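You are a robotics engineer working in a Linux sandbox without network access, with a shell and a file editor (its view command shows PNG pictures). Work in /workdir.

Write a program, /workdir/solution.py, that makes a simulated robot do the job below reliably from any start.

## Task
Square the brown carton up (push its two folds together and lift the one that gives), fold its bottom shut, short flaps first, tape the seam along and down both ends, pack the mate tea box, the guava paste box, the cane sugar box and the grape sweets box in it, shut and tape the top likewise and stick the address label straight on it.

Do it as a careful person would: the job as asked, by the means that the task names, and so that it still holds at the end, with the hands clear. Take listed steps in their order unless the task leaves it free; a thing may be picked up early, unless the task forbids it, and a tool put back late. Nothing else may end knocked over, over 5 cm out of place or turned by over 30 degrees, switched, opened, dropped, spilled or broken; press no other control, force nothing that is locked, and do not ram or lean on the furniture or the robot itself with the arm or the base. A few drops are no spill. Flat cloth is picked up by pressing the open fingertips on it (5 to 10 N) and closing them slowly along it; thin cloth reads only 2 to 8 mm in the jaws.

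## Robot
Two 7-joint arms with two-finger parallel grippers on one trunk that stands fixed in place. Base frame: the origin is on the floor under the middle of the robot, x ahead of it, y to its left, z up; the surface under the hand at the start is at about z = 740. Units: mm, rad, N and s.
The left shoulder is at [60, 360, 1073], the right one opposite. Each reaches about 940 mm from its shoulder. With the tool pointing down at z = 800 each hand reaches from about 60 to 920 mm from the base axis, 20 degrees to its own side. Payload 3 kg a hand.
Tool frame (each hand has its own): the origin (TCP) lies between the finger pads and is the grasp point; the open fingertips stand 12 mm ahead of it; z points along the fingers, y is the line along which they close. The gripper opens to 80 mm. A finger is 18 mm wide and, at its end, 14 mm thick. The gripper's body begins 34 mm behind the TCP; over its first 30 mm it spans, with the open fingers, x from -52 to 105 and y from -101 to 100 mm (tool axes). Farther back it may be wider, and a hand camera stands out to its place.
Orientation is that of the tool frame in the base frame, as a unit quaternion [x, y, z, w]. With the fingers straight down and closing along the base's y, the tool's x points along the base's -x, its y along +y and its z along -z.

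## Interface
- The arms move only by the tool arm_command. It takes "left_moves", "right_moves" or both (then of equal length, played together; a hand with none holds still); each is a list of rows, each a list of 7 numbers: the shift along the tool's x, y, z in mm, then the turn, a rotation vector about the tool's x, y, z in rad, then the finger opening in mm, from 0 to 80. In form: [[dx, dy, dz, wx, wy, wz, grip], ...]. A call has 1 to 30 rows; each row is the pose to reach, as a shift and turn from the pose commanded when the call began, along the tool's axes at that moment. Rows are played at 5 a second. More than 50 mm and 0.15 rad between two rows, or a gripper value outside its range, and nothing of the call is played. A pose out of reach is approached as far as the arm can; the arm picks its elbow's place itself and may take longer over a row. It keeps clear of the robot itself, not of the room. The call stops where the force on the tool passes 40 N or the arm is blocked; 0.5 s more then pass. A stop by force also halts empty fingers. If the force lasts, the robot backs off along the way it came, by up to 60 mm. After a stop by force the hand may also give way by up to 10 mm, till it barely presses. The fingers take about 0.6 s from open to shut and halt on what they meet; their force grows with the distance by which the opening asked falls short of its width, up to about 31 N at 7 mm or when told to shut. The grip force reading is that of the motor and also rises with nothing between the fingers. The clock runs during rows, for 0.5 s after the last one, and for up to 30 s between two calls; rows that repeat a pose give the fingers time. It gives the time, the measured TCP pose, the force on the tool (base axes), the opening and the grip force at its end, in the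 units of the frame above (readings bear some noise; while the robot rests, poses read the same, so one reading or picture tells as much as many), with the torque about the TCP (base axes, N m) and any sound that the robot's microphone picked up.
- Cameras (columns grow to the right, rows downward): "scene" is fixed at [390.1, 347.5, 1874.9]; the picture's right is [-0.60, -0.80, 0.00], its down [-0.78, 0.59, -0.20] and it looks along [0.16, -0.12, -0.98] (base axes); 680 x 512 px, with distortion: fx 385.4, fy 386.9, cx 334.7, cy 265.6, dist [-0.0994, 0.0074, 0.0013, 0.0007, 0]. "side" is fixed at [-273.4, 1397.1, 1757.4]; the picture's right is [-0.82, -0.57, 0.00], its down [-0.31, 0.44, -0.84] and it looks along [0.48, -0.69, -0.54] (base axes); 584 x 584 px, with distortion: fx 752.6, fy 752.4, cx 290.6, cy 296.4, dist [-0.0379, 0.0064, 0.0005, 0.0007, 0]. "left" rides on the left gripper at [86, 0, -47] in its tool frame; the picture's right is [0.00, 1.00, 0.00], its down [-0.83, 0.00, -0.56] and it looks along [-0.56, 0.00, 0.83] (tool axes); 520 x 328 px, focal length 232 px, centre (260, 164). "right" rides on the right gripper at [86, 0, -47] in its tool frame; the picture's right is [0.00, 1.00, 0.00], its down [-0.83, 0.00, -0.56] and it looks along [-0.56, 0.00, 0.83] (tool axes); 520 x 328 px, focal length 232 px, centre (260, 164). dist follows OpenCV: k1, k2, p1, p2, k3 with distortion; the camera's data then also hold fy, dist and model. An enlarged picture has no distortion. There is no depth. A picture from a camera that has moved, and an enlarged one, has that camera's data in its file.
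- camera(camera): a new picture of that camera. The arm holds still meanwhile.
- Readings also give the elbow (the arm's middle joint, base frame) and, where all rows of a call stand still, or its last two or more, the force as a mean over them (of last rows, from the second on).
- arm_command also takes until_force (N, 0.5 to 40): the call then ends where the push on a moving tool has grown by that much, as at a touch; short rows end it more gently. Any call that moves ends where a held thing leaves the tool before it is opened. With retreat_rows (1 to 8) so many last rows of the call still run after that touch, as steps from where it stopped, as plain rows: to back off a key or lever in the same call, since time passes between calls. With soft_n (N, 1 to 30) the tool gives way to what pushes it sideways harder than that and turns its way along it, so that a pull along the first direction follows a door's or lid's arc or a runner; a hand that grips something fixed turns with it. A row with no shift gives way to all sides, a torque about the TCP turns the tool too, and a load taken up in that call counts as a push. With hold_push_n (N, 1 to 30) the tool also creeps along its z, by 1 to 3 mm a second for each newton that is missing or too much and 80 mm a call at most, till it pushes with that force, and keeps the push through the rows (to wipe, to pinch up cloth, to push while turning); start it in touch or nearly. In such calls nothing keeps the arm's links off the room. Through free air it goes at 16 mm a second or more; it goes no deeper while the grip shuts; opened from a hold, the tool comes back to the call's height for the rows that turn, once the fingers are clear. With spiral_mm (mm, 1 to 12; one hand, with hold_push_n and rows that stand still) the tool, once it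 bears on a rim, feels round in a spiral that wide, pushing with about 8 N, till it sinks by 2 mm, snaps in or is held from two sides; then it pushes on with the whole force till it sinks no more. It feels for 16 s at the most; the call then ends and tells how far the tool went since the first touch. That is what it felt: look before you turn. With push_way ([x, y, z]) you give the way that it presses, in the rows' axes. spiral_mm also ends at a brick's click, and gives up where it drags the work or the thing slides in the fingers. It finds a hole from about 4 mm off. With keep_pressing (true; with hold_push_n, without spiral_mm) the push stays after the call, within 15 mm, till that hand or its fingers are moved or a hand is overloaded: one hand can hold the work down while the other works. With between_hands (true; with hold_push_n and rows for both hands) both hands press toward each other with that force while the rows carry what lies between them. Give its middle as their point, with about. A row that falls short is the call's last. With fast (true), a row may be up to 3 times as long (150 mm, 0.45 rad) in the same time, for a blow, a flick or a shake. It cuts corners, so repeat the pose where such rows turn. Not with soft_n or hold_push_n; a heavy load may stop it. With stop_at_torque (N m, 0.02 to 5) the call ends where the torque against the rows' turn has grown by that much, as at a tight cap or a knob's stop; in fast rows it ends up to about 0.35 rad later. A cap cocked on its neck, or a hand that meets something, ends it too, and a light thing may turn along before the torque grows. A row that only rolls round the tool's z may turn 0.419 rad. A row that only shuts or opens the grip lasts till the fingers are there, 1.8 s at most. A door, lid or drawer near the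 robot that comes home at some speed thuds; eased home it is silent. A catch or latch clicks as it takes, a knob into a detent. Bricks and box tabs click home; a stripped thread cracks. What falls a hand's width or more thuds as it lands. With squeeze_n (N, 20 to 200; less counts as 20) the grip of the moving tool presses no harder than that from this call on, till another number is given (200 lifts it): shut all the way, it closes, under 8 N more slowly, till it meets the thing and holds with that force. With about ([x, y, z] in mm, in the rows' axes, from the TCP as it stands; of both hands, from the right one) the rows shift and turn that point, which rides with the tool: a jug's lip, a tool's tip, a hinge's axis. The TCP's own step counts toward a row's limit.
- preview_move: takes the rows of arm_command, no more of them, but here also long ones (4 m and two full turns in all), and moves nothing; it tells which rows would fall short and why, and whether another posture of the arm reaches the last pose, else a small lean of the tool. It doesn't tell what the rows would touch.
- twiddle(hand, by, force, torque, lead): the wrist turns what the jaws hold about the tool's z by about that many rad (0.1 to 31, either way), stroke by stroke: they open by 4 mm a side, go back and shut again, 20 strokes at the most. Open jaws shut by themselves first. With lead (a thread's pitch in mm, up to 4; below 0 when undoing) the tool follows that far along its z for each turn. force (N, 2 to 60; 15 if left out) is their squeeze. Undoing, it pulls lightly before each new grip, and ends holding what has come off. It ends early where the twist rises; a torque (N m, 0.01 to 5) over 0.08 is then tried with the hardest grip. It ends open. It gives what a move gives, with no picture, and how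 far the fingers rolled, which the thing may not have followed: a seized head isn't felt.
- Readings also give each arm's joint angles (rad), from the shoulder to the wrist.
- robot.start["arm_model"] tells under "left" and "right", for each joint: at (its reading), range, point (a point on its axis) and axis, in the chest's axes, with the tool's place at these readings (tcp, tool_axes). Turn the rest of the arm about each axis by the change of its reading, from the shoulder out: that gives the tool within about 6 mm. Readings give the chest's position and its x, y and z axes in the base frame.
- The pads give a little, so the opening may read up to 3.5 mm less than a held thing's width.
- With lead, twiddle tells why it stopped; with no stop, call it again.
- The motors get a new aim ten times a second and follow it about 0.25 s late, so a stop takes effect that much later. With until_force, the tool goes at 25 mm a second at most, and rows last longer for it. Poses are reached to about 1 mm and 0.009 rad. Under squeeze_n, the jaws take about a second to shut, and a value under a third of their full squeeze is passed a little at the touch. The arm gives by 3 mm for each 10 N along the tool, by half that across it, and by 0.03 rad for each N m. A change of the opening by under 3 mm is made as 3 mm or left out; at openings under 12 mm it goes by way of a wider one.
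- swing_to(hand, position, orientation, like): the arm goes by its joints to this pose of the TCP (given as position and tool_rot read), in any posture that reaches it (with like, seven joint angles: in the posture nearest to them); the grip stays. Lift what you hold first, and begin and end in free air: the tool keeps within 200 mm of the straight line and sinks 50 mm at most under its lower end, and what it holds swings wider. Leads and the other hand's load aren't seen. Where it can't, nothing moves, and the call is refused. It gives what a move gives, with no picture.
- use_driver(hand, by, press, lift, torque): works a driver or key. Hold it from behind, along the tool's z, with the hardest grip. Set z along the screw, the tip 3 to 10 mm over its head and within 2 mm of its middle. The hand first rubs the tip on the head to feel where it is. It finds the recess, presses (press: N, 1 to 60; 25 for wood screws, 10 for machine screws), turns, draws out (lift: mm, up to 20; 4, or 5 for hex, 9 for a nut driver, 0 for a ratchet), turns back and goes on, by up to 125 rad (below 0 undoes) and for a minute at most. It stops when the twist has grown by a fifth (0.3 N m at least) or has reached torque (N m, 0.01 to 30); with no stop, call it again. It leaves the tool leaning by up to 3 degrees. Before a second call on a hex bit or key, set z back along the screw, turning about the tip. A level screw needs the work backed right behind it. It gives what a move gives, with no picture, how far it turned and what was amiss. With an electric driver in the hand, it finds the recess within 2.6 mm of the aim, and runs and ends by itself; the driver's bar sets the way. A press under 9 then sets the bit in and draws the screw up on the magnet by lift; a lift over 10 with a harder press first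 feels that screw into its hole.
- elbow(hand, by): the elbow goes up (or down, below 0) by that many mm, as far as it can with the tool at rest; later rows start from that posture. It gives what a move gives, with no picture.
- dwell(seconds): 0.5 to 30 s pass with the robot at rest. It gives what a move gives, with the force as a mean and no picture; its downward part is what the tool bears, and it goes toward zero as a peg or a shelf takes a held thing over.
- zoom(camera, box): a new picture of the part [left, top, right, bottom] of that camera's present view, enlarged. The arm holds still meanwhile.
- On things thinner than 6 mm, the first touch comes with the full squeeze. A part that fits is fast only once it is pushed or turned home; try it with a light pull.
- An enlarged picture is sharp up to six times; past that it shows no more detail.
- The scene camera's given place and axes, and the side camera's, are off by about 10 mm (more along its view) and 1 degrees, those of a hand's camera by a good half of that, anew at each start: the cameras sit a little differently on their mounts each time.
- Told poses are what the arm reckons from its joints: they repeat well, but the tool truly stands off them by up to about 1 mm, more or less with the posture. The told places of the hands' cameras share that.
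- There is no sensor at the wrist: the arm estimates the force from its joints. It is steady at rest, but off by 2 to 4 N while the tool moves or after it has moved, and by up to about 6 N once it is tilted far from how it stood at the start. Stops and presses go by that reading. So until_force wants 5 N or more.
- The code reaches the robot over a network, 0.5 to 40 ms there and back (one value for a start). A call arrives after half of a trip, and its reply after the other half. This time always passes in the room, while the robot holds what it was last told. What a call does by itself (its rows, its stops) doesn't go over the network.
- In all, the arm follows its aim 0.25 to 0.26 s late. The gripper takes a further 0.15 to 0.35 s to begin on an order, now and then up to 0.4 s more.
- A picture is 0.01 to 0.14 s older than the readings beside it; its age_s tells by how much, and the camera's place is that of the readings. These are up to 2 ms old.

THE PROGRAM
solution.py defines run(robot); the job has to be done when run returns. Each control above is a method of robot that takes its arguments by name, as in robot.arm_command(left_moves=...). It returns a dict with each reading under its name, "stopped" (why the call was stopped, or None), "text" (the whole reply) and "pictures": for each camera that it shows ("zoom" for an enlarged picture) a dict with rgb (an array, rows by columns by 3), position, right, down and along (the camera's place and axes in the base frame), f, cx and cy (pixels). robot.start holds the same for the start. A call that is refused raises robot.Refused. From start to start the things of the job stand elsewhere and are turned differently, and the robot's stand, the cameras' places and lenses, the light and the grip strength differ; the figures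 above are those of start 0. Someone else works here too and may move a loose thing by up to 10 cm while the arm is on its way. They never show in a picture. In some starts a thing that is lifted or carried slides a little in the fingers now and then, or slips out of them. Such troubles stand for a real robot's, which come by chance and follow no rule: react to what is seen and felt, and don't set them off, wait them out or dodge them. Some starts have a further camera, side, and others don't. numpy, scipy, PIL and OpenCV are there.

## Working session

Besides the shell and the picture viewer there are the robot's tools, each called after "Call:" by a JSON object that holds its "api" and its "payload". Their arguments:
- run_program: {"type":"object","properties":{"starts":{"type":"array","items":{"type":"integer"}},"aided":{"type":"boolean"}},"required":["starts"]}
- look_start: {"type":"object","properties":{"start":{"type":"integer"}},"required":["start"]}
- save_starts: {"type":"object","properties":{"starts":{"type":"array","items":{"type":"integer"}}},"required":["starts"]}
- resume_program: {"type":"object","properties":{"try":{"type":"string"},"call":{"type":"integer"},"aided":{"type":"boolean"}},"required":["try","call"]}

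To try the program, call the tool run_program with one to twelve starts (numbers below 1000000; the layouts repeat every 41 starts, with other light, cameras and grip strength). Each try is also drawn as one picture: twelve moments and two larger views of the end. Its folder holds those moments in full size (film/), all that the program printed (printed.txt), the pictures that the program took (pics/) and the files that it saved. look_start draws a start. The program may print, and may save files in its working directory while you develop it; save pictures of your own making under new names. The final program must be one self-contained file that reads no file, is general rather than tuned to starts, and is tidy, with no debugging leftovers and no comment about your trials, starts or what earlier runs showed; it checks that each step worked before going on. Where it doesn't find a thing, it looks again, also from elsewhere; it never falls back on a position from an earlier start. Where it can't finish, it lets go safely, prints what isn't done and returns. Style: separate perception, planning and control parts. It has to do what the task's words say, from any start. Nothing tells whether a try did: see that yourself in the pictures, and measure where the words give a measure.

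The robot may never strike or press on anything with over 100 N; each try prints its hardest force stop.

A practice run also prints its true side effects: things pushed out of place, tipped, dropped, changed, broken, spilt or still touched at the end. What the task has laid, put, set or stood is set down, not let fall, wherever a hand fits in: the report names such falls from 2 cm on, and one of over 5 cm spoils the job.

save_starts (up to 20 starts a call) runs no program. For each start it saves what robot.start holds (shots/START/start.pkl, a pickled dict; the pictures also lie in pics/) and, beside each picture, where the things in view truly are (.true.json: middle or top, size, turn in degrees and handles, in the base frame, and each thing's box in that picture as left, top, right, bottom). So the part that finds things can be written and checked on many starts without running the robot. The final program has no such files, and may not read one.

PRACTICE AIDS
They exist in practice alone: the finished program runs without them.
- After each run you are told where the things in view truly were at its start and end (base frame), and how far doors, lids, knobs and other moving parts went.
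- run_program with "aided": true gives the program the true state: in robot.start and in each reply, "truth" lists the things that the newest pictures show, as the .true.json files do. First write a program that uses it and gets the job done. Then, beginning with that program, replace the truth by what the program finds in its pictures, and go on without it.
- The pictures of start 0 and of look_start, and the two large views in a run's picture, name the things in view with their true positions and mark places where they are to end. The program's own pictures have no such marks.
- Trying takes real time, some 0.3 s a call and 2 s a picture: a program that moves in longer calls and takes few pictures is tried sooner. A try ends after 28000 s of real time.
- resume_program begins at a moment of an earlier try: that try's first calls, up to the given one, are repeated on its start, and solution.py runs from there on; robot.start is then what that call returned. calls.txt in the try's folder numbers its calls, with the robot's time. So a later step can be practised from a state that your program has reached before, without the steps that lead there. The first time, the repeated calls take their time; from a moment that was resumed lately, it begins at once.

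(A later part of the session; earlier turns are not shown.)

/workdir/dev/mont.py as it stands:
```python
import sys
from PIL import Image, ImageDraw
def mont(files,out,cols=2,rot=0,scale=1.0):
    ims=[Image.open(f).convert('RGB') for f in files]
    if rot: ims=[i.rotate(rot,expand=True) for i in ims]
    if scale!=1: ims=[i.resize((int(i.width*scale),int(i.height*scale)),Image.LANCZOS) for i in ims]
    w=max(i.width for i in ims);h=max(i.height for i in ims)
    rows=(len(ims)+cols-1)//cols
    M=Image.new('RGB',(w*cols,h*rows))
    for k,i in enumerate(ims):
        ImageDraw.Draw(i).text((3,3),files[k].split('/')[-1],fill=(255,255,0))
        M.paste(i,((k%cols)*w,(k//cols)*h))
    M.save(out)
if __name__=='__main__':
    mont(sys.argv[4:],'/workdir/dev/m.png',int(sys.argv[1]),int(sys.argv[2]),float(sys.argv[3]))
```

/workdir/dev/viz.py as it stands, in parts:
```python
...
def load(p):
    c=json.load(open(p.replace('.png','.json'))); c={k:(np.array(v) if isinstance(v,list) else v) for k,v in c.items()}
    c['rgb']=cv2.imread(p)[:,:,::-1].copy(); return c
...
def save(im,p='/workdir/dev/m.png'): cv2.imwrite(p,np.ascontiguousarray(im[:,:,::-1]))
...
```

```bash
cd /workdir; cat > dev/t32.py <<'E'
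import sys,glob,json,numpy as np
from PIL import Image, ImageDraw
run=sys.argv[1]
ds=sorted(glob.glob(f'/workdir/runs/{run}_start*'))
ins=[];bot=[]
for d in ds:
    js=[(f,json.load(open(f))) for f in sorted(glob.glob(d+'/pics/*_left.json'))]
    pe=[f for f,j in js if abs(j['along'][1]+0.245)<0.03 and j['position'][2]>1150 and abs(j['position'][1])<150]
    if not pe: continue
    a=np.asarray(Image.open(pe[-1][:-4]+'png').convert('RGB')).astype(float)[50:210,190:330]
    a=255*(a/255)**0.6
    i=Image.fromarray(a.clip(0,255).astype('uint8')).resize((315,360),Image.LANCZOS)
    ImageDraw.Draw(i).text((3,3),d.split('_')[-1],fill=(255,255,0)); ins.append(i)
    # bottom: last overview before the first low picture at tipping
    tip=[k for k,(f,j) in enumerate(js) if j['along'][2]>0.2]
    if tip:
        f=js[tip[0]-1][0]
        n=int(f.split('/')[-1][:3])
        for g in (f[:-4]+'png', d+'/pics/%03d_right.png'%(n+1)):
            try: a=np.asarray(Image.open(g).convert('RGB')).astype(float)[70:260,180:340]
            except Exception: a=np.zeros((190,160,3))
            a=255*(a/255)**0.65
            i=Image.fromarray(a.clip(0,255).astype('uint8')).resize((240,285),Image.LANCZOS)
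            ImageDraw.Draw(i).text((3,3),d.split('_')[-1],fill=(255,255,0)); bot.append(i)
def m(ims,out,cols):
    w,h=ims[0].size
    M=Image.new('RGB',(w*cols,h*((len(ims)+cols-1)//cols)))
    for k,i in enumerate(ims): M.paste(i,((k%cols)*w,(k//cols)*h))
    M.save(out)
m(ins,'/workdir/dev/m1.png',6); m(bot,'/workdir/dev/m2.png',8)
E
python3 dev/t32.py 084
```

```text
(no output)
```

View /workdir/dev/m1.png

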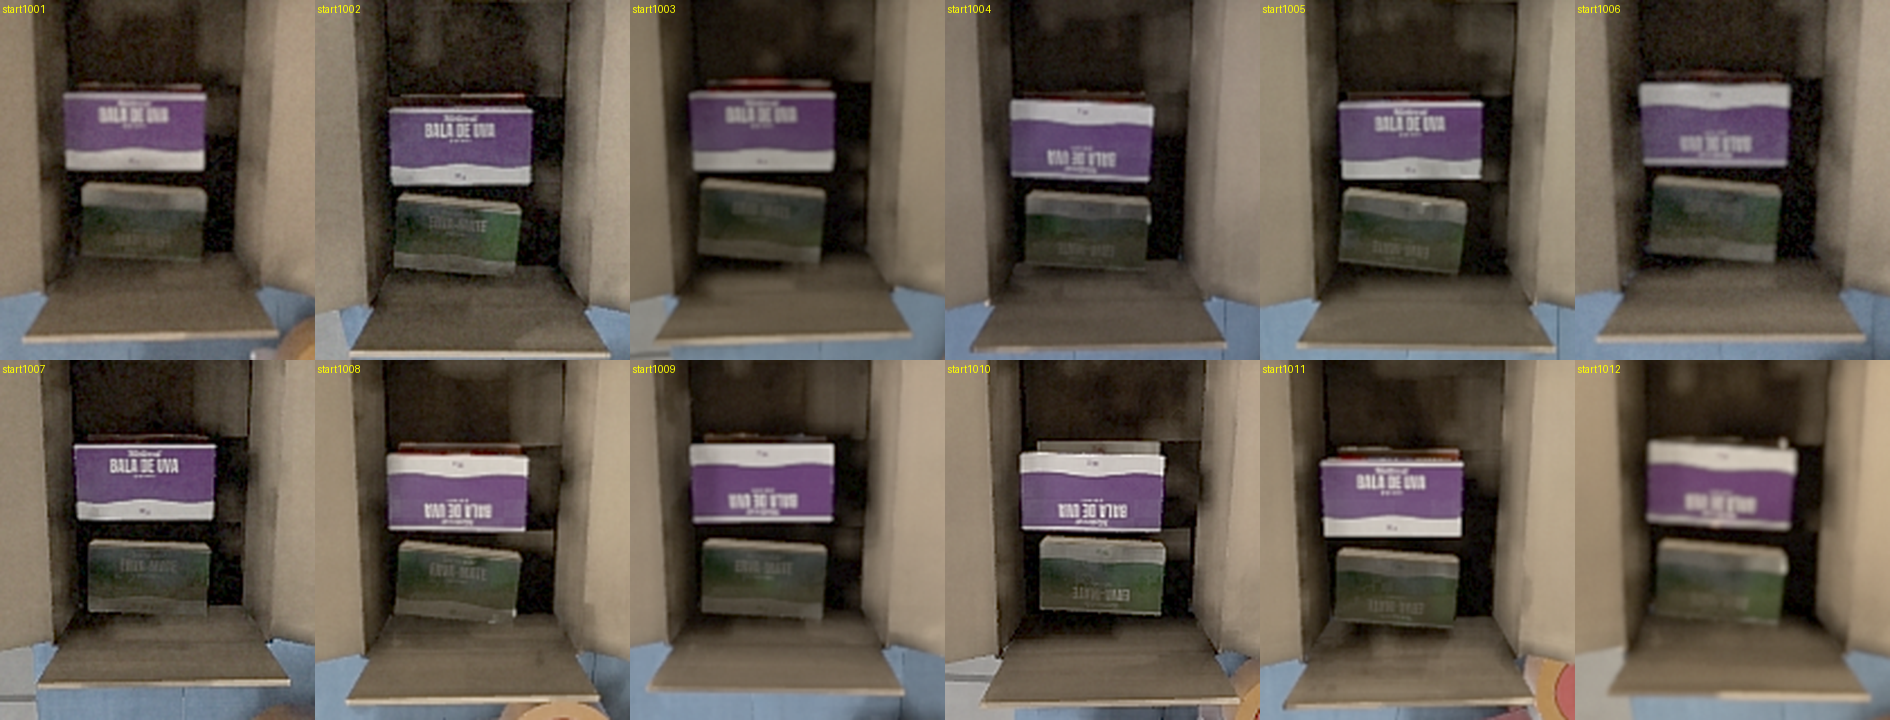

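View /workdir/dev/m2.png

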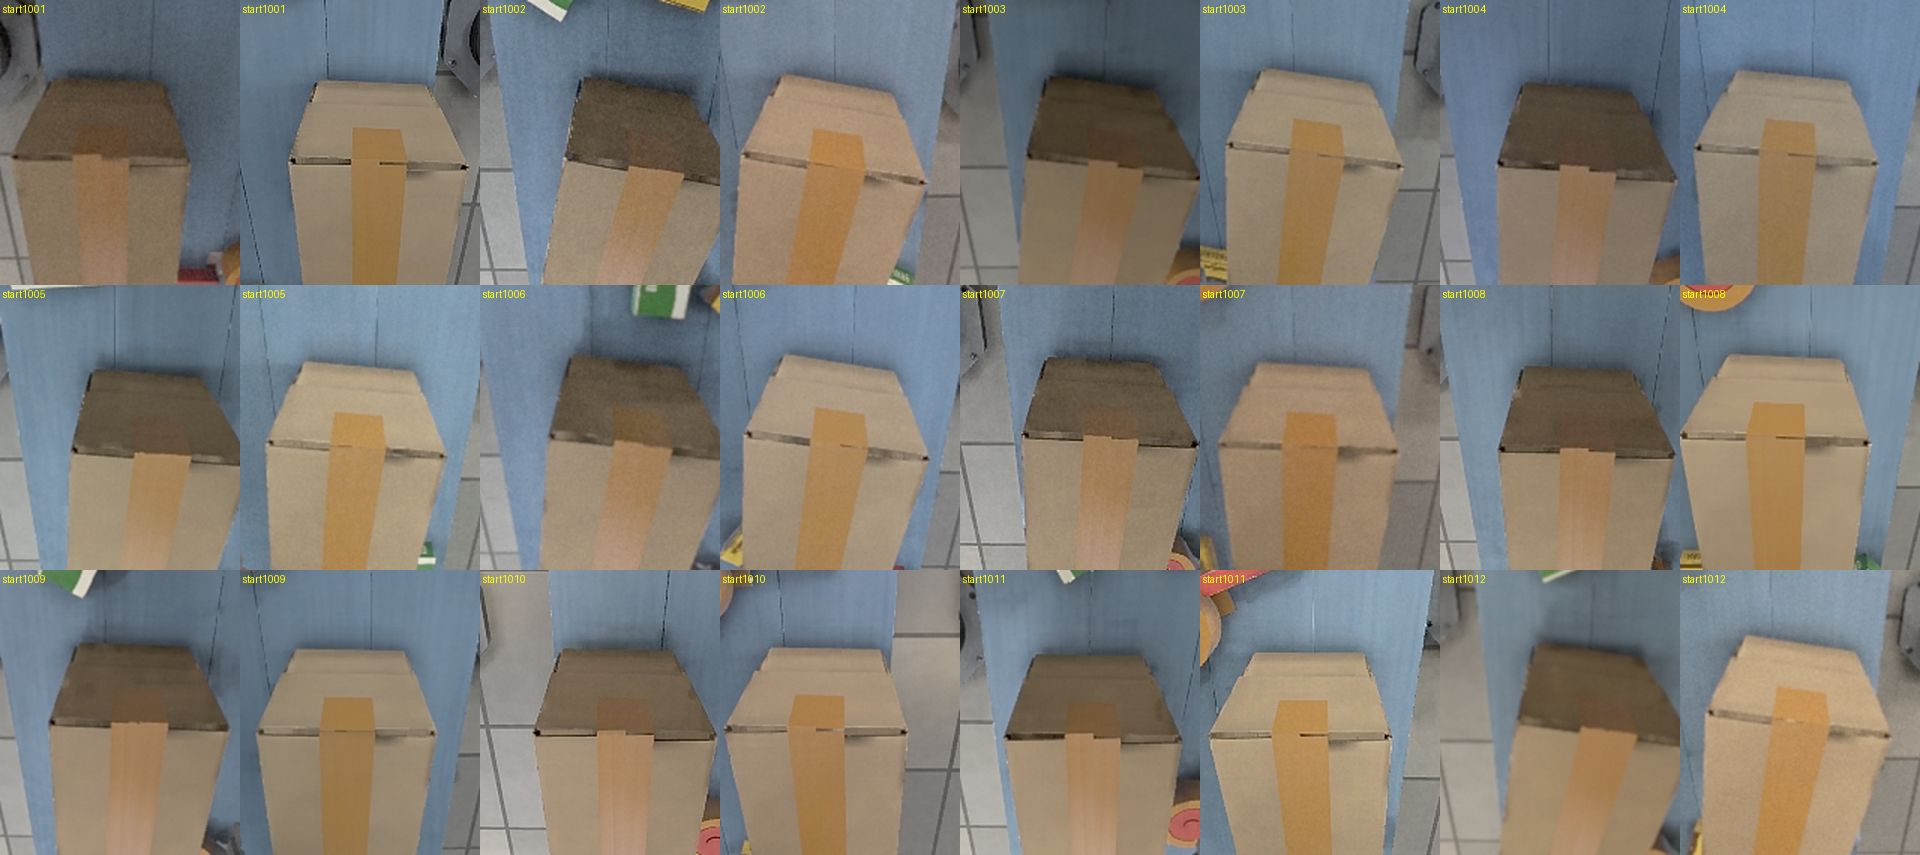

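```bash
cd /workdir; sed -n '/def fold_long_flaps/,/def gun_angle/p' src/60_job.py | sed -n '12,200p'; ls runs/084_start1001/pics/*.png | xargs -n1 basename | tr '\n' ' ' | cut -c1-1300
```

```text
        self.eyes.see_carton(replace(carton, flaps=(50, 50, 90, 90)))

    def hold_carton(self, along, lean):
        """Press both long flaps down with the left hand."""
        poses = [holding_pose(self.carton, along, lean, height) for height in (62, 4, -3)]
        self.mover.travel({'left': poses}, {'left': HOLDING_OPENING})
        self.arms.work({'left': poses[1]})
        self.arms.work({'left': poses[2]}, speed=15, settle=1)
        self.hold = along, lean, self.arms.pose('left')[2, 3]

    def keep_hold(self):
        """A stop of one hand makes the other let up too; then the flaps have to be pressed down anew."""
        along, lean, height = self.hold
        if self.arms.pose('left')[2, 3] > height + 1.5:
            self.arms.work({'left': raised(self.arms.aim['left'], 70)}, speed=60)
            self.hold_carton(along, lean)

    def release_carton(self):
        self.arms.work({'left': raised(self.arms.aim['left'], 70)}, speed=60)
        self.mover.park('left')

    def tip_over(self):
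        if self.carton.standing:
            self.carry_between_hands(tipping_hands, *plan_tipping(self.carton))
            expect(not self.carton.standing, 'the carton is still upside down')

    def carry_between_hands(self, hands, frames, goal):
        """Take the carton through some frames; `hands` gives the hands' poses for a frame and a gap."""
        arms, start = self.arms, self.carton.frame
        path = [hands(pose, -6) for pose in frames]
        leaving = [hands(frames[-1], gap) for gap in (8, 40)]
        self.mover.travel(together([hands(start, 50)] + path[::3] + leaving[1:]), both(SQUEEZING_OPENING))
        self.eyes.confirm_carton(*HANDS)
        self.outcomes = [goal]
        with on_setback(self.mover.part):
            arms.move(hands(start, 6), speed=80)
            arms.work(hands(start, -6), speed=15, settle=1)
            arms.work(together(path[:-1]), speed=70, spin=25)
            arms.work(path[-1], speed=20, spin=10, settle=1)
            arms.work(together(leaving), speed=50)
        self.eyes.see_carton(goal, self.carton)

    def spread(self):
        arms, carton = self.arms, self.carton
        bending = [spreading_poses(carton, angle) for angle in (0, 20, 40, 60, 80, 92)]
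        ready = spreading_poses(carton, 0, 10)
        above = {hand: raised(pose, 50) for hand, pose in ready.items()}
        self.mover.travel(together([above] + bending[::2]), both(80))
        self.eyes.confirm_carton(*HANDS)
        self.outcomes = [replace(carton, flaps=(angle, angle, 0, 0)) for angle in (-52, -26)]
        arms.move(ready, speed=50)
        arms.work(together(bending))
        arms.wait(8)
        arms.work(together(bending[:1:-1] + [spreading_poses(carton, 30)]), speed=60)
        expect(max(self.eyes.see_carton(*self.outcomes).flaps[:2]) < -35, 'the flaps do not stay open')

    # ---- the tape

    def tape(self):
        if is_taped(self.eyes.views, self.carton):
            return
        self.straighten()
        if not can_tape(self.carton, self.mover.models['right']):
            self.slide_to(self.spot - (0, 0, 2))
            expect(can_tape(self.carton, self.mover.models['right']), "the carton is out of the tape gun's reach")
        self.hold_carton(60, 25)
        self.eyes.see_carton(replace(self.carton, flaps=SHUT), hands=['right'])
        with on_setback(self.withdraw_gun):
            self.take_gun()
            self.lay_tape()
        self.put_gun_back()
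        self.eyes.see_carton()
        expect(is_taped(self.eyes.views, self.carton), 'the tape does not run along the seam and down both ends')

    def tidy_gun(self):
        """See to it that the gun lies where it was first taken from."""
        def at_home():
            distance, angle = apart(self.eyes.see_thing('gun', 'right'), self.gun_home)
            return distance < 25 and angle < 12

        if self.gun_home is not None and not at_home():
            self.take_gun()
            self.put_gun_back()
            self.eyes.see_carton()
            expect(at_home(), 'the tape gun is not back in its place')
        self.gun_home = None

    def holds_gun(self):
        return self.gun_home is not None and self.arms.holds('right', GUN_HANDLE_WIDTH)

    def gun_seat(self):
        return find_gun_seat(*self.eyes.look('right'), self.arms.pose('right'))

    def take_gun(self):
        arms, gun = self.arms, self.eyes.see_thing('gun', 'right')
        grasp = gun_grasp(gun, self.room, self.carton.shape())
        self.mover.travel({'right': [backed(grasp, 45), grasp] + lifting_path(gun)}, {'right': 50})
        self.eyes.confirm_thing('gun', 'right', 'red', gun_red_shape())
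        expect(not arms.move({'right': grasp}, settle=1, until_force=15), 'the fingers do not get round the handle')
        arms.grip({'right': 0}, squeeze_n=200)
        self.gun_home = gun if self.gun_home is None else self.gun_home
        self.gun_pitch = self.gun_angle('pitch', lambda pitch: lifting_path(gun, pitch)[1:])
        arms.work({'right': lifting_path(gun, self.gun_pitch)}, speed=50, spin=15, settle=1)
        expect(self.holds_gun(), 'the tape gun is not in the hand')

    def gun_angle(self, kind, path_for):
000_left.png 000_right.png 000_scene.png 000_side.png 003_left.png 004_right.png 007_left.png 008_right.png 010_left.png 011_right.png 014_left.png 015_right.png 017_left.png 018_right.png 023_left.png 024_right.png 030_left.png 031_right.png 061_left.png 062_right.png 070_left.png 071_right.png 085_left.png 086_right.png 092_left.png 093_right.png 105_left.png 106_right.png 111_left.png 112_right.png 122_left.png 123_right.png 132_right.png 135_right.png 140_right.png 148_right.png 150_right.png 176_right.png 187_right.png 200_left.png 201_right.png 208_left.png 209_right.png 214_left.png 215_right.png 229_left.png 230_right.png 238_right.png 242_right.png 246_right.png 254_right.png 256_right.png 279_right.png 289_right.png 303_left.png 304_right.png 307_right.png 312_left.png 313_right.png 324_left.png 325_right.png 332_left.png 333_right.png 344_left.png 345_right.png 351_left.png 352_right.png 361_left.png 362_right.png 365_left.png 370_left.png 397_left.png 398_right.png 405_left.png 406_right.png 410_left.png 414_left.png 433_left.png 434_right.png 438_left.png 439_right.png 442_left.png 446_left.png 465_left.png 466_right.png 470_left.png 471_right.png 474_left.png 478_left.png 497_left.png 498_right.png 502_left.png 503_right.png 508_left.png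 509_right.png 519_left.png 5
```

```bash
cd /workdir; sed -n '/^def is_taped/,/^def /p' src/32_finders.py; cat src/50_control.py
```

```text
def is_taped(views, carton):
    """Whether the tape, which is redder than the board, runs along the seam and down both ends."""
    def redness(witnesses, xs, ys, zs):
        points = carry(carton.ground, grid(xs, ys, zs))
        return np.median([view.sample(view.chroma[..., 0], points) for view in witnesses])

    def covered(witnesses, ys, zs):
        return bool(witnesses) and (min(redness(witnesses, xs, ys, zs) for xs in ((-12, -8), (8, 12)))
                                    > redness(witnesses, (-52, -46, 46, 52), ys, zs) + 0.035)

    seam = [covered(views, range(y, y + 40, 5), [carton.crease + 2]) for y in range(-100, 100, 40)]
    ends = [covered([view for view in views if end * (inverse(carton.ground) @ view.pose)[1, 3] > 180],
                    [end * HALF_LONG], carton.crease - np.arange(12, 36, 3)) for end in (1, -1)]
    return all(seam + ends)


def find_label_on(views, carton):
# ======================================================================== control

class Arms:
    """Moves the two arms and keeps track of what they were told and what they report."""

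    ROWS_PER_SECOND = 5
    ROWS_PER_CALL = 30

    def __init__(self, robot):
        self.robot = robot
        self.readings = robot.start
        self.sounds = []
        self.aim = {hand: self.pose(hand) for hand in HANDS}
        self.opening = {hand: float(np.clip(self.width(hand), 0, 80)) for hand in HANDS}

    def call(self, control, **arguments):
        reply = getattr(self.robot, control)(**arguments)
        if 'left_position' in reply:
            self.readings = reply
        self.sounds += [line for line in reply['text'].splitlines() if line.startswith('heard')]
        return reply

    def pose(self, hand):
        rotation = Rotation.from_quat(self.readings[hand + '_tool_rot']).as_matrix()
        return frame(rotation, self.readings[hand + '_position'])

    def force(self, hand):
        return np.array(self.readings[hand + '_contact_force'])

    def width(self, hand):
        return self.readings[hand + '_grip_width']

    def strength(self, hand):
        return self.readings[hand + '_grip_force']

    def holds(self, hand, width):
        """Whether the fingers press on something about that wide."""
        return self.strength(hand) > 2.5 and self.opening[hand] < width and abs(self.width(hand) - width) < 8

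    def joints(self, hand):
        return np.array(self.readings[hand + '_joint angles'])

    def picture(self, hand):
        """A picture from a hand's camera, with the pose of that hand."""
        return self.call('camera', camera=hand)['pictures'][hand], self.pose(hand)

    def wait(self, seconds):
        self.call('dwell', seconds=seconds)

    def move(self, paths, speed=150.0, spin=35.0, opening=None, settle=0, knocks=0, **options):
        """Play poses through together; `paths` maps hands to a pose or to equally long lists.

        Returns whether a touch that was asked for has ended the move. After so many `knocks` the move
        goes on at half its speed; any other stop is a setback, and so is a hand that falls short.
        """
        self.opening.update(opening or {})
        rows = self._rows(paths, speed, spin, settle)
        count = len(next(iter(rows.values())))
        for part in np.array_split(np.arange(count), -(-count // self.ROWS_PER_CALL)):
            moves = {hand + '_moves': self._moves(hand, [poses[i] for i in part]) for hand, poses in rows.items()}
            reply = self.call('arm_command', **moves, **options)
            stopped = reply['stopped'] or ''
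            short = [hand for hand, poses in rows.items() if self._fell_short(hand, poses[part[-1]], reply)]
            for hand, poses in rows.items():
                self.aim[hand] = self.pose(hand) if stopped or hand in short else poses[part[-1]]
            if stopped and 'until_force' in options and 'left the tool' not in stopped:
                return True
            if knocks and 'passed its limit' in stopped:
                row = re.search(r'row (\d+)', stopped)
                rest = {hand: poses[part[int(row[1]) - 1 if row else -1]:] for hand, poses in rows.items()}
                return self.move(rest, speed / 2, spin / 2, knocks=knocks - 1, **options)
            if stopped or short:
                raise Setback(stopped) if stopped else Shortfall(f'the {short[0]} hand fell short of its aim')
        return False

    def work(self, paths, speed=40.0, **options):
        """Move in touch with the carton, where an edge that slips past a finger may give a knock."""
        return self.move(paths, speed, knocks=2, **options)

    def grip(self, openings, settle=3, **options):
        """Move the fingers alone; whether they hold anything is for the caller to check."""
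        with suppress(Setback):
            self.work({hand: self.aim[hand] for hand in openings}, opening=openings, settle=settle, **options)

    def grip_gently(self, hand, width):
        """Shut the fingers on a soft thing, only as far as it takes to carry it."""
        self.grip({hand: width + 3}, settle=0, squeeze_n=20)
        self.grip({hand: width - 3})
        if self.strength(hand) < 5.5:
            self.grip({hand: width - 6})

    def raise_elbow(self, hand):
        self.call('elbow', hand=hand, by=150)

    def resume_aim(self, *hands):
        """A stop shifts the commanded pose by an untold amount; in free air the measured pose gives it back."""
        for hand in hands:
            distance, angle = apart(self.aim[hand], self.pose(hand))
            if distance > 1.8 or angle > 0.8:
                self.aim[hand] = self.pose(hand)

    def can_follow(self, paths):
        """Whether the arms, from their present postures, reach all poses of their paths."""
        for hand, path in paths.items():
            text = self.call('preview_move', **{hand + '_moves': self._moves(hand, path)})['text']
            if 'fall short' in text and 'other arm' not in text:
                return False
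        return True

    def swing(self, hand, pose, posture):
        """Go to a pose by the joints, through free air; False if there is no way."""
        try:
            reply = self.call('swing_to', hand=hand, position=pose[:3, 3].tolist(), like=posture.tolist(),
                              orientation=Rotation.from_matrix(pose[:3, :3]).as_quat().tolist())
        except self.robot.Refused:
            return False
        self.aim[hand] = self.pose(hand) if reply['stopped'] else pose
        if reply['stopped']:
            raise Setback(reply['stopped'])
        return True

    def _rows(self, paths, speed, spin, settle):
        paths = {hand: [path] if isinstance(path, np.ndarray) else list(path) for hand, path in paths.items()}
        per_row = vec(min(speed, 240), min(spin, 41)) / self.ROWS_PER_SECOND
        rows = {hand: [] for hand in paths}
        last = dict(self.aim)
        for goals in zip(*paths.values()):
            goals = dict(zip(paths, goals))
            count = max(1, int(np.ceil(max(np.max(apart(last[hand], goals[hand]) / per_row) for hand in goals))))
            for hand, goal in goals.items():
                rows[hand] += [blend(last[hand], goal, share) for share in np.linspace(0, 1, count + 1)[1:]]
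            last = goals
        return {hand: poses + poses[-1:] * settle for hand, poses in rows.items()}

    def _moves(self, hand, poses):
        """The rows for some poses; their rotation vectors grow on past a half turn instead of flipping."""
        rows, turned = [], np.zeros(3)
        for pose in poses:
            step = inverse(self.aim[hand]) @ pose
            short = rotation_vector(step[:3, :3])
            long = short * (1 - 2 * np.pi / max(np.linalg.norm(short), 1e-9))
            turned = min(short, long, key=lambda way: np.linalg.norm(way - turned)) if short.any() else short
            rows.append([*step[:3, 3].tolist(), *turned.tolist(), float(self.opening[hand])])
        return rows

    def _fell_short(self, hand, goal, reply):
        distance, angle = apart(self.pose(hand), goal)
        if 'out of reach' in reply['text']:
            return distance > 5 or angle > 2
        return distance > 18 + 0.3 * np.linalg.norm(self.force(hand)) or angle > 8
```

```bash
cd /workdir; d=runs/084_start1001/pics; python3 dev/mont.py 3 0 1.2 $d/176_right.png $d/187_right.png $d/200_left.png $d/201_right.png $d/208_left.png $d/209_right.png $d/214_left.png $d/215_right.png $d/303_left.png
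```

```text
(no output)
```

View /workdir/dev/m.png

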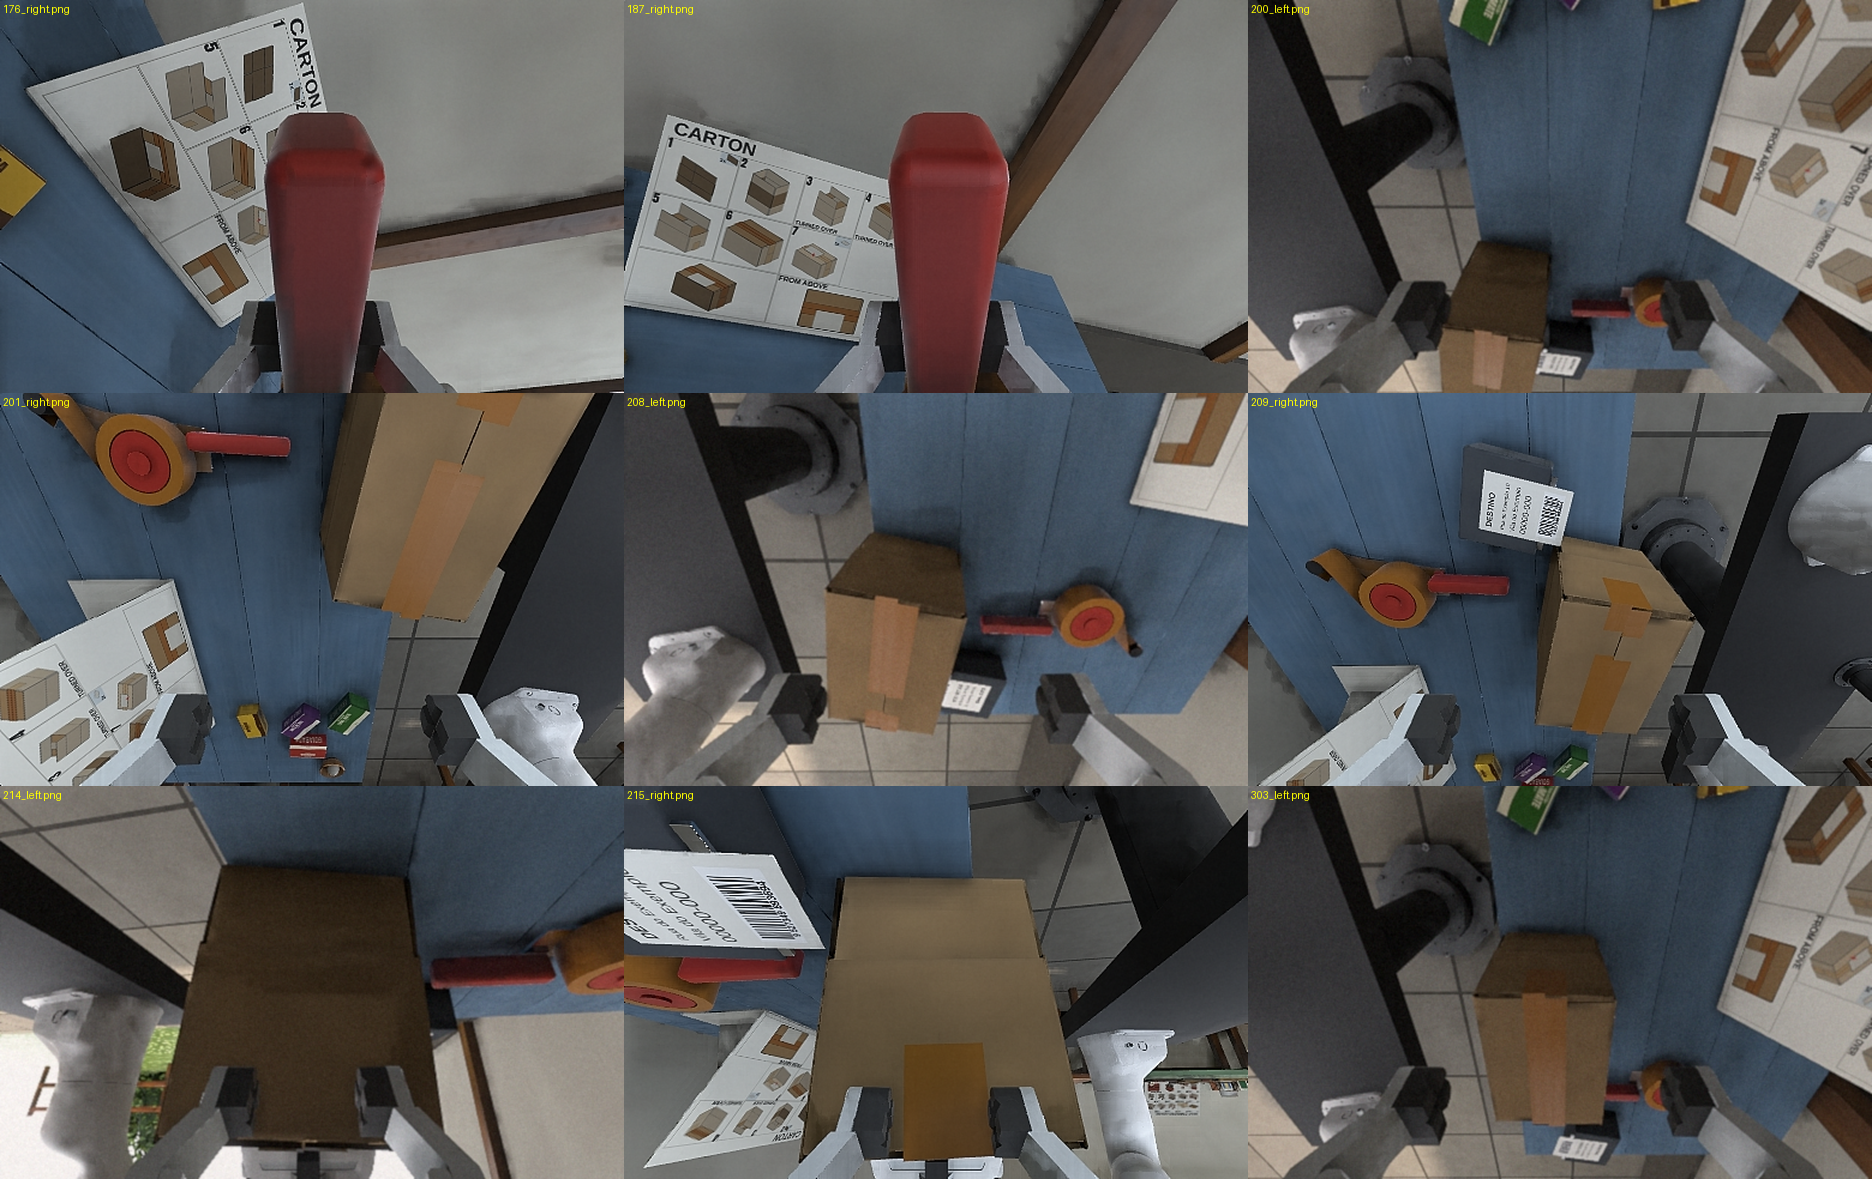

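```bash
cd /workdir; cat dev/mk.sh; cat dev/ov.py; sed -n 125,190p runs/084_start1001/calls.txt
```

```text
#!/bin/bash
# mk.sh -> final solution.py from src/ ; mk.sh ov.py -> with dev overlays. R=run K=step resumes; L=last step; M=max setbacks
cd /workdir; cat src/*.py > solution.py; for f in "$@"; do cat dev/$f >> solution.py; done
[ -n "$F" ] && echo "FIRST=$F" >> solution.py; [ -n "$L" ] && echo "LAST=$L" >> solution.py; [ -n "$M" ] && echo "MAX_SETBACKS=$M" >> solution.py
[ -n "$C" ] && echo "MID=$C" >> solution.py
if [ -n "$R" ]; then python3 - "$(ls runs/${R}/states.pkl | head -1)" <<'P'
import sys,pickle,base64,zlib,os
S=pickle.load(open(sys.argv[1],'rb')); k=int(os.environ['K'])
open('solution.py','a').write('RESUME=%r\n'%base64.b64encode(S[k]).decode())
print('resume',sys.argv[1].split('/')[1],'call',pickle.loads(zlib.decompress(S[k]))['n'])
P
fi
python3 -m py_compile solution.py && echo built $(wc -l < solution.py)


# ---------------- dev overlay
import pickle, zlib, base64, sys, time, traceback
from PIL import Image
np.set_printoptions(precision=1, suppress=True, linewidth=250)
class D: n = 0; truth = {}; job = None; f = open('log.txt', 'w'); states = {}; k = 0; stop_after = None; fits = []
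def log(*a): print(*a, file=D.f, flush=True)
def tstate():
    t = D.truth; c = t.get('brown carton')
    if not c: return ''
    fl = ' '.join('%s=%.0f' % (k.split()[2][0] + k.split()[3][0], v['now']) for k, v in sorted(t.items()) if 'flap' in k and abs(v.get('now', 0)) > 3)
    w = t.get('brown carton left wall', {}).get('now', -1)
    return 'C%s y%.0f t%.0f w%.0f %s' % (np.round(c['centre']).astype(int), c['yaw'], c.get('tilt', 0), w, fl)
_call = Arms.call
def call(s, control, **a):
    try: r = _call(s, control, **a)
    except s.robot.Refused as e:
        log('#%d REFUSED %s %s' % (D.n, control, e)); raise
    D.n += 1
    tr = r.get('truth')
    if tr is not None:
        if isinstance(tr, dict): tr = tr.get('things', [])
        new = {o['name']: o for o in tr}
        for k, o in new.items():
            old = D.truth.get(k)
            if old and not k.startswith('brown') and 'centre' in o and np.linalg.norm(np.subtract(o['centre'], old['centre'])) > 3 and min(np.linalg.norm(s.pose(h)[:3, 3] - o['centre']) for h in HANDS) > 130:
                log('   MOVED', k, old['centre'], o['centre'], o['yaw'])
        D.truth.update(new)
    fr = [f.name for f in traceback.extract_stack()[:-1] if f.name not in ('call', '<lambda>', '<listcomp>', 'move', 'run', 'picture', '<module>', 'wrapped', 'work', 'go', '_run_code', 'attempt')][-2:]
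    if control == 'preview_move':
        if 'fall short' in r['text']: log('#%d preview' % D.n, r['text'][:260].replace(chr(10), ' '))
        return r
    if control in ('camera', 'zoom'): log('#%d cam %s' % (D.n, a['camera'])); return r
    hs = [h for h in HANDS if h + '_moves' in a or a.get('hand') == h] or HANDS
    ex = [l for l in r['text'].splitlines() if l.startswith('heard') or 'out of reach' in l or 'fell short' in l]
    g = D.truth.get('red tape gun')
    if g and tr is not None and 'red tape gun' in new and s.opening['right'] == 0 and 15 < s.width('right') < 30:
        a_, b_ = carry(inverse(s.pose('right')), [g['handles'][0], g['centre']]); d_ = b_ - a_; dr = np.arctan2(d_[2], -d_[0])
        ex.insert(0, 'GUN droop %.0f dx %.0f dz %.0f f%.0f' % (np.degrees(dr), 59 - a_[0] * np.cos(dr) + a_[2] * np.sin(dr), a_[2] * np.cos(dr) + a_[0] * np.sin(dr) - 2, r['right_grip_force']))
    if 'grip_gently' in fr: ex.append('f%.1f' % r['left_grip_force'])
    log('#%d %.0fs %s%s' % (D.n, r['clock'], '/'.join(fr), '' if control == 'arm_command' else ' ' + control), *['%s%s F%s w%.0f%s' % (h[0].upper(), s.pose(h)[:3, 3].round().astype(int), s.force(h), s.width(h), ' q%s' % s.joints(h) if fr[-1] in ('travel', 'swing', 'bring', 'raise_elbow') else '') for h in hs], '|', tstate(), r['stopped'] or '', *[e[:200] for e in ex])
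    return r
Arms.call = call
_ra = Arms.resume_aim
def resume_aim(s, *hands):
    for h in hands:
        d, a = apart(s.aim[h], s.pose(h))
        if d > 1.8 or a > .8: log('   sync', h, s.pose(h)[:3, 3] - s.aim[h][:3, 3], '%.1f' % a)
    _ra(s, *hands)
Arms.resume_aim = resume_aim
def true_carton():
    t = D.truth; c = t.get('brown carton')
    return c
def sheet(views, shape, name):
    ims = []
    for v in views[-4:]:
        im = v.rgb.astype(np.uint8).copy()
        if shape is not None:
            m = v.silhouette(shape); im[(m - cv2.erode(m, np.ones((3, 3), np.uint8))) > 0] = (255, 255, 0)
        ims.append(im)
    Image.fromarray(np.hstack(ims)).save('v%03d_%s.jpg' % (D.n, name), quality=88)
_fit_carton = fit_carton
def fit_carton(views, guess, reaches=(14, 10, 6, 4, 3, 2)):
    c, f = _fit_carton(views, guess, reaches)
    front = min((carry(c.frame, (sx * (SHORT / 2 * cos(c.skew) + BOARD / 2), sx * SHORT / 2 * sin(c.skew), 0)) for sx in (1, -1)), key=lambda p: np.linalg.norm(p - D.truth['brown carton']['centre'])) if 'brown carton' in D.truth else 0
    err = '' if 'brown carton' not in D.truth else 'err%s %.1f' % (front - D.truth['brown carton']['centre'], wrap(yaw_of(c.ground) - D.truth['brown carton']['yaw'] - 90, 180))
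    log('   carton', place_of(c.ground), 'skew %.1f' % c.skew, np.array(c.flaps), 'sup %.2f' % f.support, 'moved', f.values[:3], err, '|', tstate())
    sheet(views, c.shape(), 'carton'); D.fits.append((D.n, guess, [(v.rgb.astype(np.uint8), v.told, v.focal, v.centre, v.clear > .5, v.lens) for v in views] if len(views) < 5 else None, dict(D.truth)))
    return c, f
_locate = locate
def locate(views, colour, shape, z, guess, *a, **k):
    pose, f = _locate(views, colour, shape, z, guess, *a, **k); err = ''
    if D.truth:
        key = lambda o: o['handles'][0] if o['name'] == 'red tape gun' else o['centre']
        o = min((o for o in D.truth.values() if 'centre' in o and not o['name'].startswith('brown')), key=lambda o: np.linalg.norm(pose[:2, 3] - key(o)[:2]))
        err = '%s err%s %.1f' % (o['name'], pose[:2, 3] - key(o)[:2], wrap(yaw_of(pose) - o['yaw'], 90))
    log('   locate', colour, f.values, 'score %.2f' % (guess[3] if len(guess) > 3 else 0), 'sup %.2f' % f.support, err)
    if len(views) < 5: sheet(views, placed(pose, shape), colour)
    return pose, f
def logged(name, show=lambda r: r):
    f = globals()[name]
    def g(*a, **k):
        r = f(*a, **k); log('   %s ->' % name, show(r)); return r
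    globals()[name] = g
logged('find_box_inside', lambda r: r if r is None else r[:3, 3]); logged('is_taped'); logged('find_label_on', lambda r: r if r is None else place_of(r))
_fgs = find_gun_seat
def find_gun_seat(view, tool):
    r = _fgs(view, tool); log('   seat', r[:3, 3], np.degrees(rotation_vector(r[:3, :3]))[1].round(1)); sheet([view], placed(tool @ inverse(GUN_GRIP @ r), gun_red_shape()[:1]), 'seat'); return r
logged('plan_box_push', lambda p: (p[2][:3, 3], p[-2][:3, 3], p[2][:3, 2]))
logged('find_box', lambda r: r if r is None else (r[:3, 3], r[2, :3]))
_shows_inside = shows_inside
def shows_inside(views, name, carton):
    inside = inside_points(carton)
    log('   inside', name, {c: '%.3f' % share_of(views, c, inside) for c, _ in BOXES.values()}, [(k[:4], np.round(carry(inverse(carton.ground), D.truth[k]['centre'])).astype(int).tolist(), round(wrap(D.truth[k]['yaw'] - yaw_of(carton.ground), 180)), D.truth[k].get('tilt')) for k in BOXES if k in D.job.lifted and k in D.truth])
    D.fits.append((-D.n, carton, [(v.rgb.astype(np.uint8), v.told, v.focal, v.centre, v.clear > .5, v.lens) for v in views], dict(D.truth)))
    o = D.truth[name]; log('   shows', _shows_inside(views, name, carton)); return bool(np.all(np.abs(carry(inverse(carton.ground), o['centre'])[:2]) < (75, 110))) if globals().get('CHEAT') else _shows_inside(views, name, carton)
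_ga = Job.gun_angle
def ga(s, kind, f):
    r = _ga(s, kind, f); log('   angle', kind, '%.0f' % r, 'of', gun_angles(kind, s.arms.strength('right'))); return r
Job.gun_angle = ga
_steps = Job.steps
def snapshot(job, index):
    own = {k: v for k, v in vars(job).items() if k not in ('arms', 'mover', 'room', 'eyes', 'outcomes')}
    c = job.carton
    S = dict(own=own, room=vars(job.room), lenses={h: (l.error, l.cast) for h, l in job.eyes.lenses.items()}, carton=c and vars(c), aim=job.arms.aim, opening=job.arms.opening, height=job.mover.height, index=index, n=D.n, truth=D.truth, model=D.model)
    D.states[index] = zlib.compress(pickle.dumps(S)); pickle.dump(D.states, open('states.pkl', 'wb'))
def steps(job):
    D.job = job; out = []; first = 0
    if 'RESUME' in globals():
        S = D.S; first = globals().get('FIRST', S['index']); vars(job).update({k: v for k, v in S['own'].items() if k != 'doubts'}); vars(job.room).update(S['room'])
        for h, (e, c) in S['lenses'].items(): job.eyes.lenses[h].error, job.eyes.lenses[h].cast = e, c
        job.eyes.carton = S['carton'] and Carton(**S['carton']); job.mover.height, D.n, D.truth = S['height'], S['n'], S['truth']
        if 'MID' in globals(): D.n = MID; job.lifted |= set(list(BOXES)[:max(first - 8, 0)]); job.take_stock()
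        else:
            job.arms.aim, job.arms.opening = S['aim'], S['opening']
            if first in (4, 14, 16): job.eyes.views = job.eyes.look('left')
    def wrap_step(i, name, step):
        def wrapped():
            if i not in D.states: snapshot(job, i)
            log('== %d %s (after call %d)' % (i, name, D.n))
            try: return step()
            except Setback as e:
                log('   SETBACK', e); D.k += 1
                if D.k >= globals().get('MAX_SETBACKS', 99): print('%s: %s' % (name, e)); raise Quit()
                raise
        return wrapped
    return [(name, wrap_step(i, name, step)) for i, (name, step) in enumerate(_steps(job))][first:globals().get('LAST', 98) + 1]
Job.steps = steps
class Quit(BaseException): pass
_run = run
def run(robot):
    if 'RESUME' in globals():
        D.S = pickle.loads(zlib.decompress(base64.b64decode(RESUME))); robot.start.update(D.S['model'])
    D.model = {k: robot.start[k] for k in ('arm_model', 'chest axes', 'chest position')}
    tr = robot.start.get('truth')
    if tr: D.truth.update({o['name']: o for o in (tr.get('things') if isinstance(tr, dict) else tr)})
    try: _run(robot)
    except Quit: pass
    finally:
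        open('fits.pkl', 'wb').write(zlib.compress(pickle.dumps([(n, vars(g), vs and [(cv2.imencode('.png', v[0])[1], *v[1:5], vars(v[5])) for v in vs], t) for n, g, vs, t in D.fits]), 1))
        log('END', D.n, tstate())
125 182.1 s arm_command
126 182.1 s camera
127 184.0 s arm_command
128 186.1 s arm_command
129 187.4 s arm_command
130 192.6 s arm_command
131 194.5 s arm_command
132 195.6 s arm_command
133 199.8 s arm_command
134 201.6 s arm_command
135 203.6 s arm_command
136 203.7 s preview_move
137 206.7 s arm_command
138 210.8 s arm_command
139 214.8 s arm_command
140 218.9 s arm_command
141 222.8 s arm_command
142 224.3 s arm_command
143 224.3 s preview_move
144 227.7 s arm_command
145 229.6 s arm_command
146 231.7 s arm_command
147 233.0 s arm_command
148 233.0 s camera
149 234.9 s arm_command
150 236.8 s arm_command
151 238.1 s arm_command
152 239.8 s arm_command
153 241.7 s arm_command
154 241.8 s preview_move
155 245.1 s arm_command
156 251.2 s arm_command
157 251.2 s camera
158 251.4 s preview_move
159 256.8 s arm_command
160 262.1 s arm_command
161 265.3 s arm_command
162 268.4 s arm_command
163 270.0 s arm_command
164 271.3 s arm_command
165 273.6 s arm_command
166 273.6 s preview_move
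167 273.7 s preview_move
168 276.8 s arm_command
169 276.8 s camera
170 276.8 s camera
171 281.5 s arm_command
172 283.0 s arm_command
173 283.0 s preview_move
174 283.1 s preview_move
175 285.6 s arm_command
176 285.6 s camera
177 285.6 s camera
178 288.7 s preview_move
179 288.7 s preview_move
180 290.6 s arm_command
181 292.5 s arm_command
182 292.5 s camera
183 292.5 s camera
184 294.4 s arm_command
185 296.1 s arm_command
186 296.9 s arm_command
187 301.8 s arm_command
188 306.7 s arm_command
189 311.4 s arm_command
190 313.1 s arm_command
```

```bash
cd /workdir; L=5 M=3 dev/mk.sh ov.py
```

```text
built 2553
```

Call:
{"api": "run_program", "payload": {"starts": [1001], "aided": true}}

```text
start 1001: the program ran to its end; ended at 279 s after 175 calls; force stops 0; side effects: none; picture: runs/085_start1001/film.png
truly, at the start (base frame, mm): brown carton middle [583.0, 137.0, 742.0], turned -69.0 degrees; mate tea box middle [472.0, 337.0, 759.0], turned -120.0 degrees; brown carton inside top [532.0, 117.0, 818.0], turned -69.0 degrees; guava paste box middle [569.0, 475.0, 757.0], turned -3.0 degrees; cane sugar box middle [706.0, 371.0, 755.0], turned -81.0 degrees; grape sweets box middle [587.0, 372.0, 756.0], turned -127.0 degrees; address label middle [547.0, -380.0, 815.0], turned -103.0 degrees; brown carton back wall middle [638.0, -3.0, 751.0], turned to 178.0 degrees (shut 90.0, open 0.0); brown carton back top flap middle [730.0, 33.0, 751.0], turned to 0.0 degrees (shut 90.0, open 0.0); brown carton back bottom flap middle [546.0, -39.0, 751.0], turned to 0.0 degrees (shut 90.0, open 0.0); red tape gun middle [699.0, -218.0, 769.0], turned -3.0 degrees; brown carton front top flap middle [675.0, 173.0, 742.0], turned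 to 0.0 degrees (shut 90.0, open 0.0); brown carton left wall middle [571.0, 170.0, 748.0], turned to 2.0 degrees (shut 90.0, open 0.0); brown carton front bottom flap middle [491.0, 101.0, 742.0], turned to 0.0 degrees (shut 90.0, open 0.0); brown carton left top flap middle [659.0, 204.0, 748.0], turned to 0.0 degrees (shut 90.0, open 0.0); brown carton left bottom flap middle [482.0, 135.0, 748.0], turned to 0.0 degrees (shut 90.0, open 0.0)
truly, at the end (base frame, mm): brown carton middle [501.0, 18.0, 876.0], turned -92.0 degrees; mate tea box middle [472.0, 337.0, 759.0], turned -120.0 degrees; brown carton inside top [578.0, 15.0, 931.0], turned -92.0 degrees; guava paste box middle [569.0, 475.0, 757.0], turned -3.0 degrees; cane sugar box middle [706.0, 371.0, 755.0], turned -81.0 degrees; grape sweets box middle [587.0, 372.0, 756.0], turned -127.0 degrees; address label middle [547.0, -380.0, 815.0], turned -103.0 degrees; table football ball middle [498.0, 578.0, 763.0], turned -174.0 degrees; small wooden dish middle [501.0, 583.0, 754.0], turned -88.0 degrees; label feeder middle [572.0, -386.0, 777.0], turned -103.0 degrees
truly, parts that move: brown carton back wall turns from 90 (shut) to 0 (open) degrees: 178 at the start, 45 to 178 on the way, 91.3 at the end; brown carton back top flap turns from 90 (shut) to 0 (open) degrees: 0 at the start, 0 to 1 on the way, 0.8 at the end; brown carton back bottom flap turns from 90 (shut) to 0 (open) degrees: 0 at the start, -2.4 to 90.3 on the way, 90.3 at the end; brown carton front top flap turns from 90 (shut) to 0 (open) degrees: 0 at the start, 0 to 1.6 on the way, 1 at the end; brown carton left wall turns from 90 (shut) to 0 (open) degrees: 2 at the start, 2 to 135 on the way, 88.7 at the end; brown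 carton front bottom flap turns from 90 (shut) to 0 (open) degrees: 0 at the start, 0 to 90.5 on the way, 90.4 at the end; brown carton left top flap turns from 90 (shut) to 0 (open) degrees: 0 at the start, 0 to 0 on the way, 0 at the end; brown carton left bottom flap turns from 90 (shut) to 0 (open) degrees: 0 at the start, 0 to 149.6 on the way, 92.8 at the end
Done.
```

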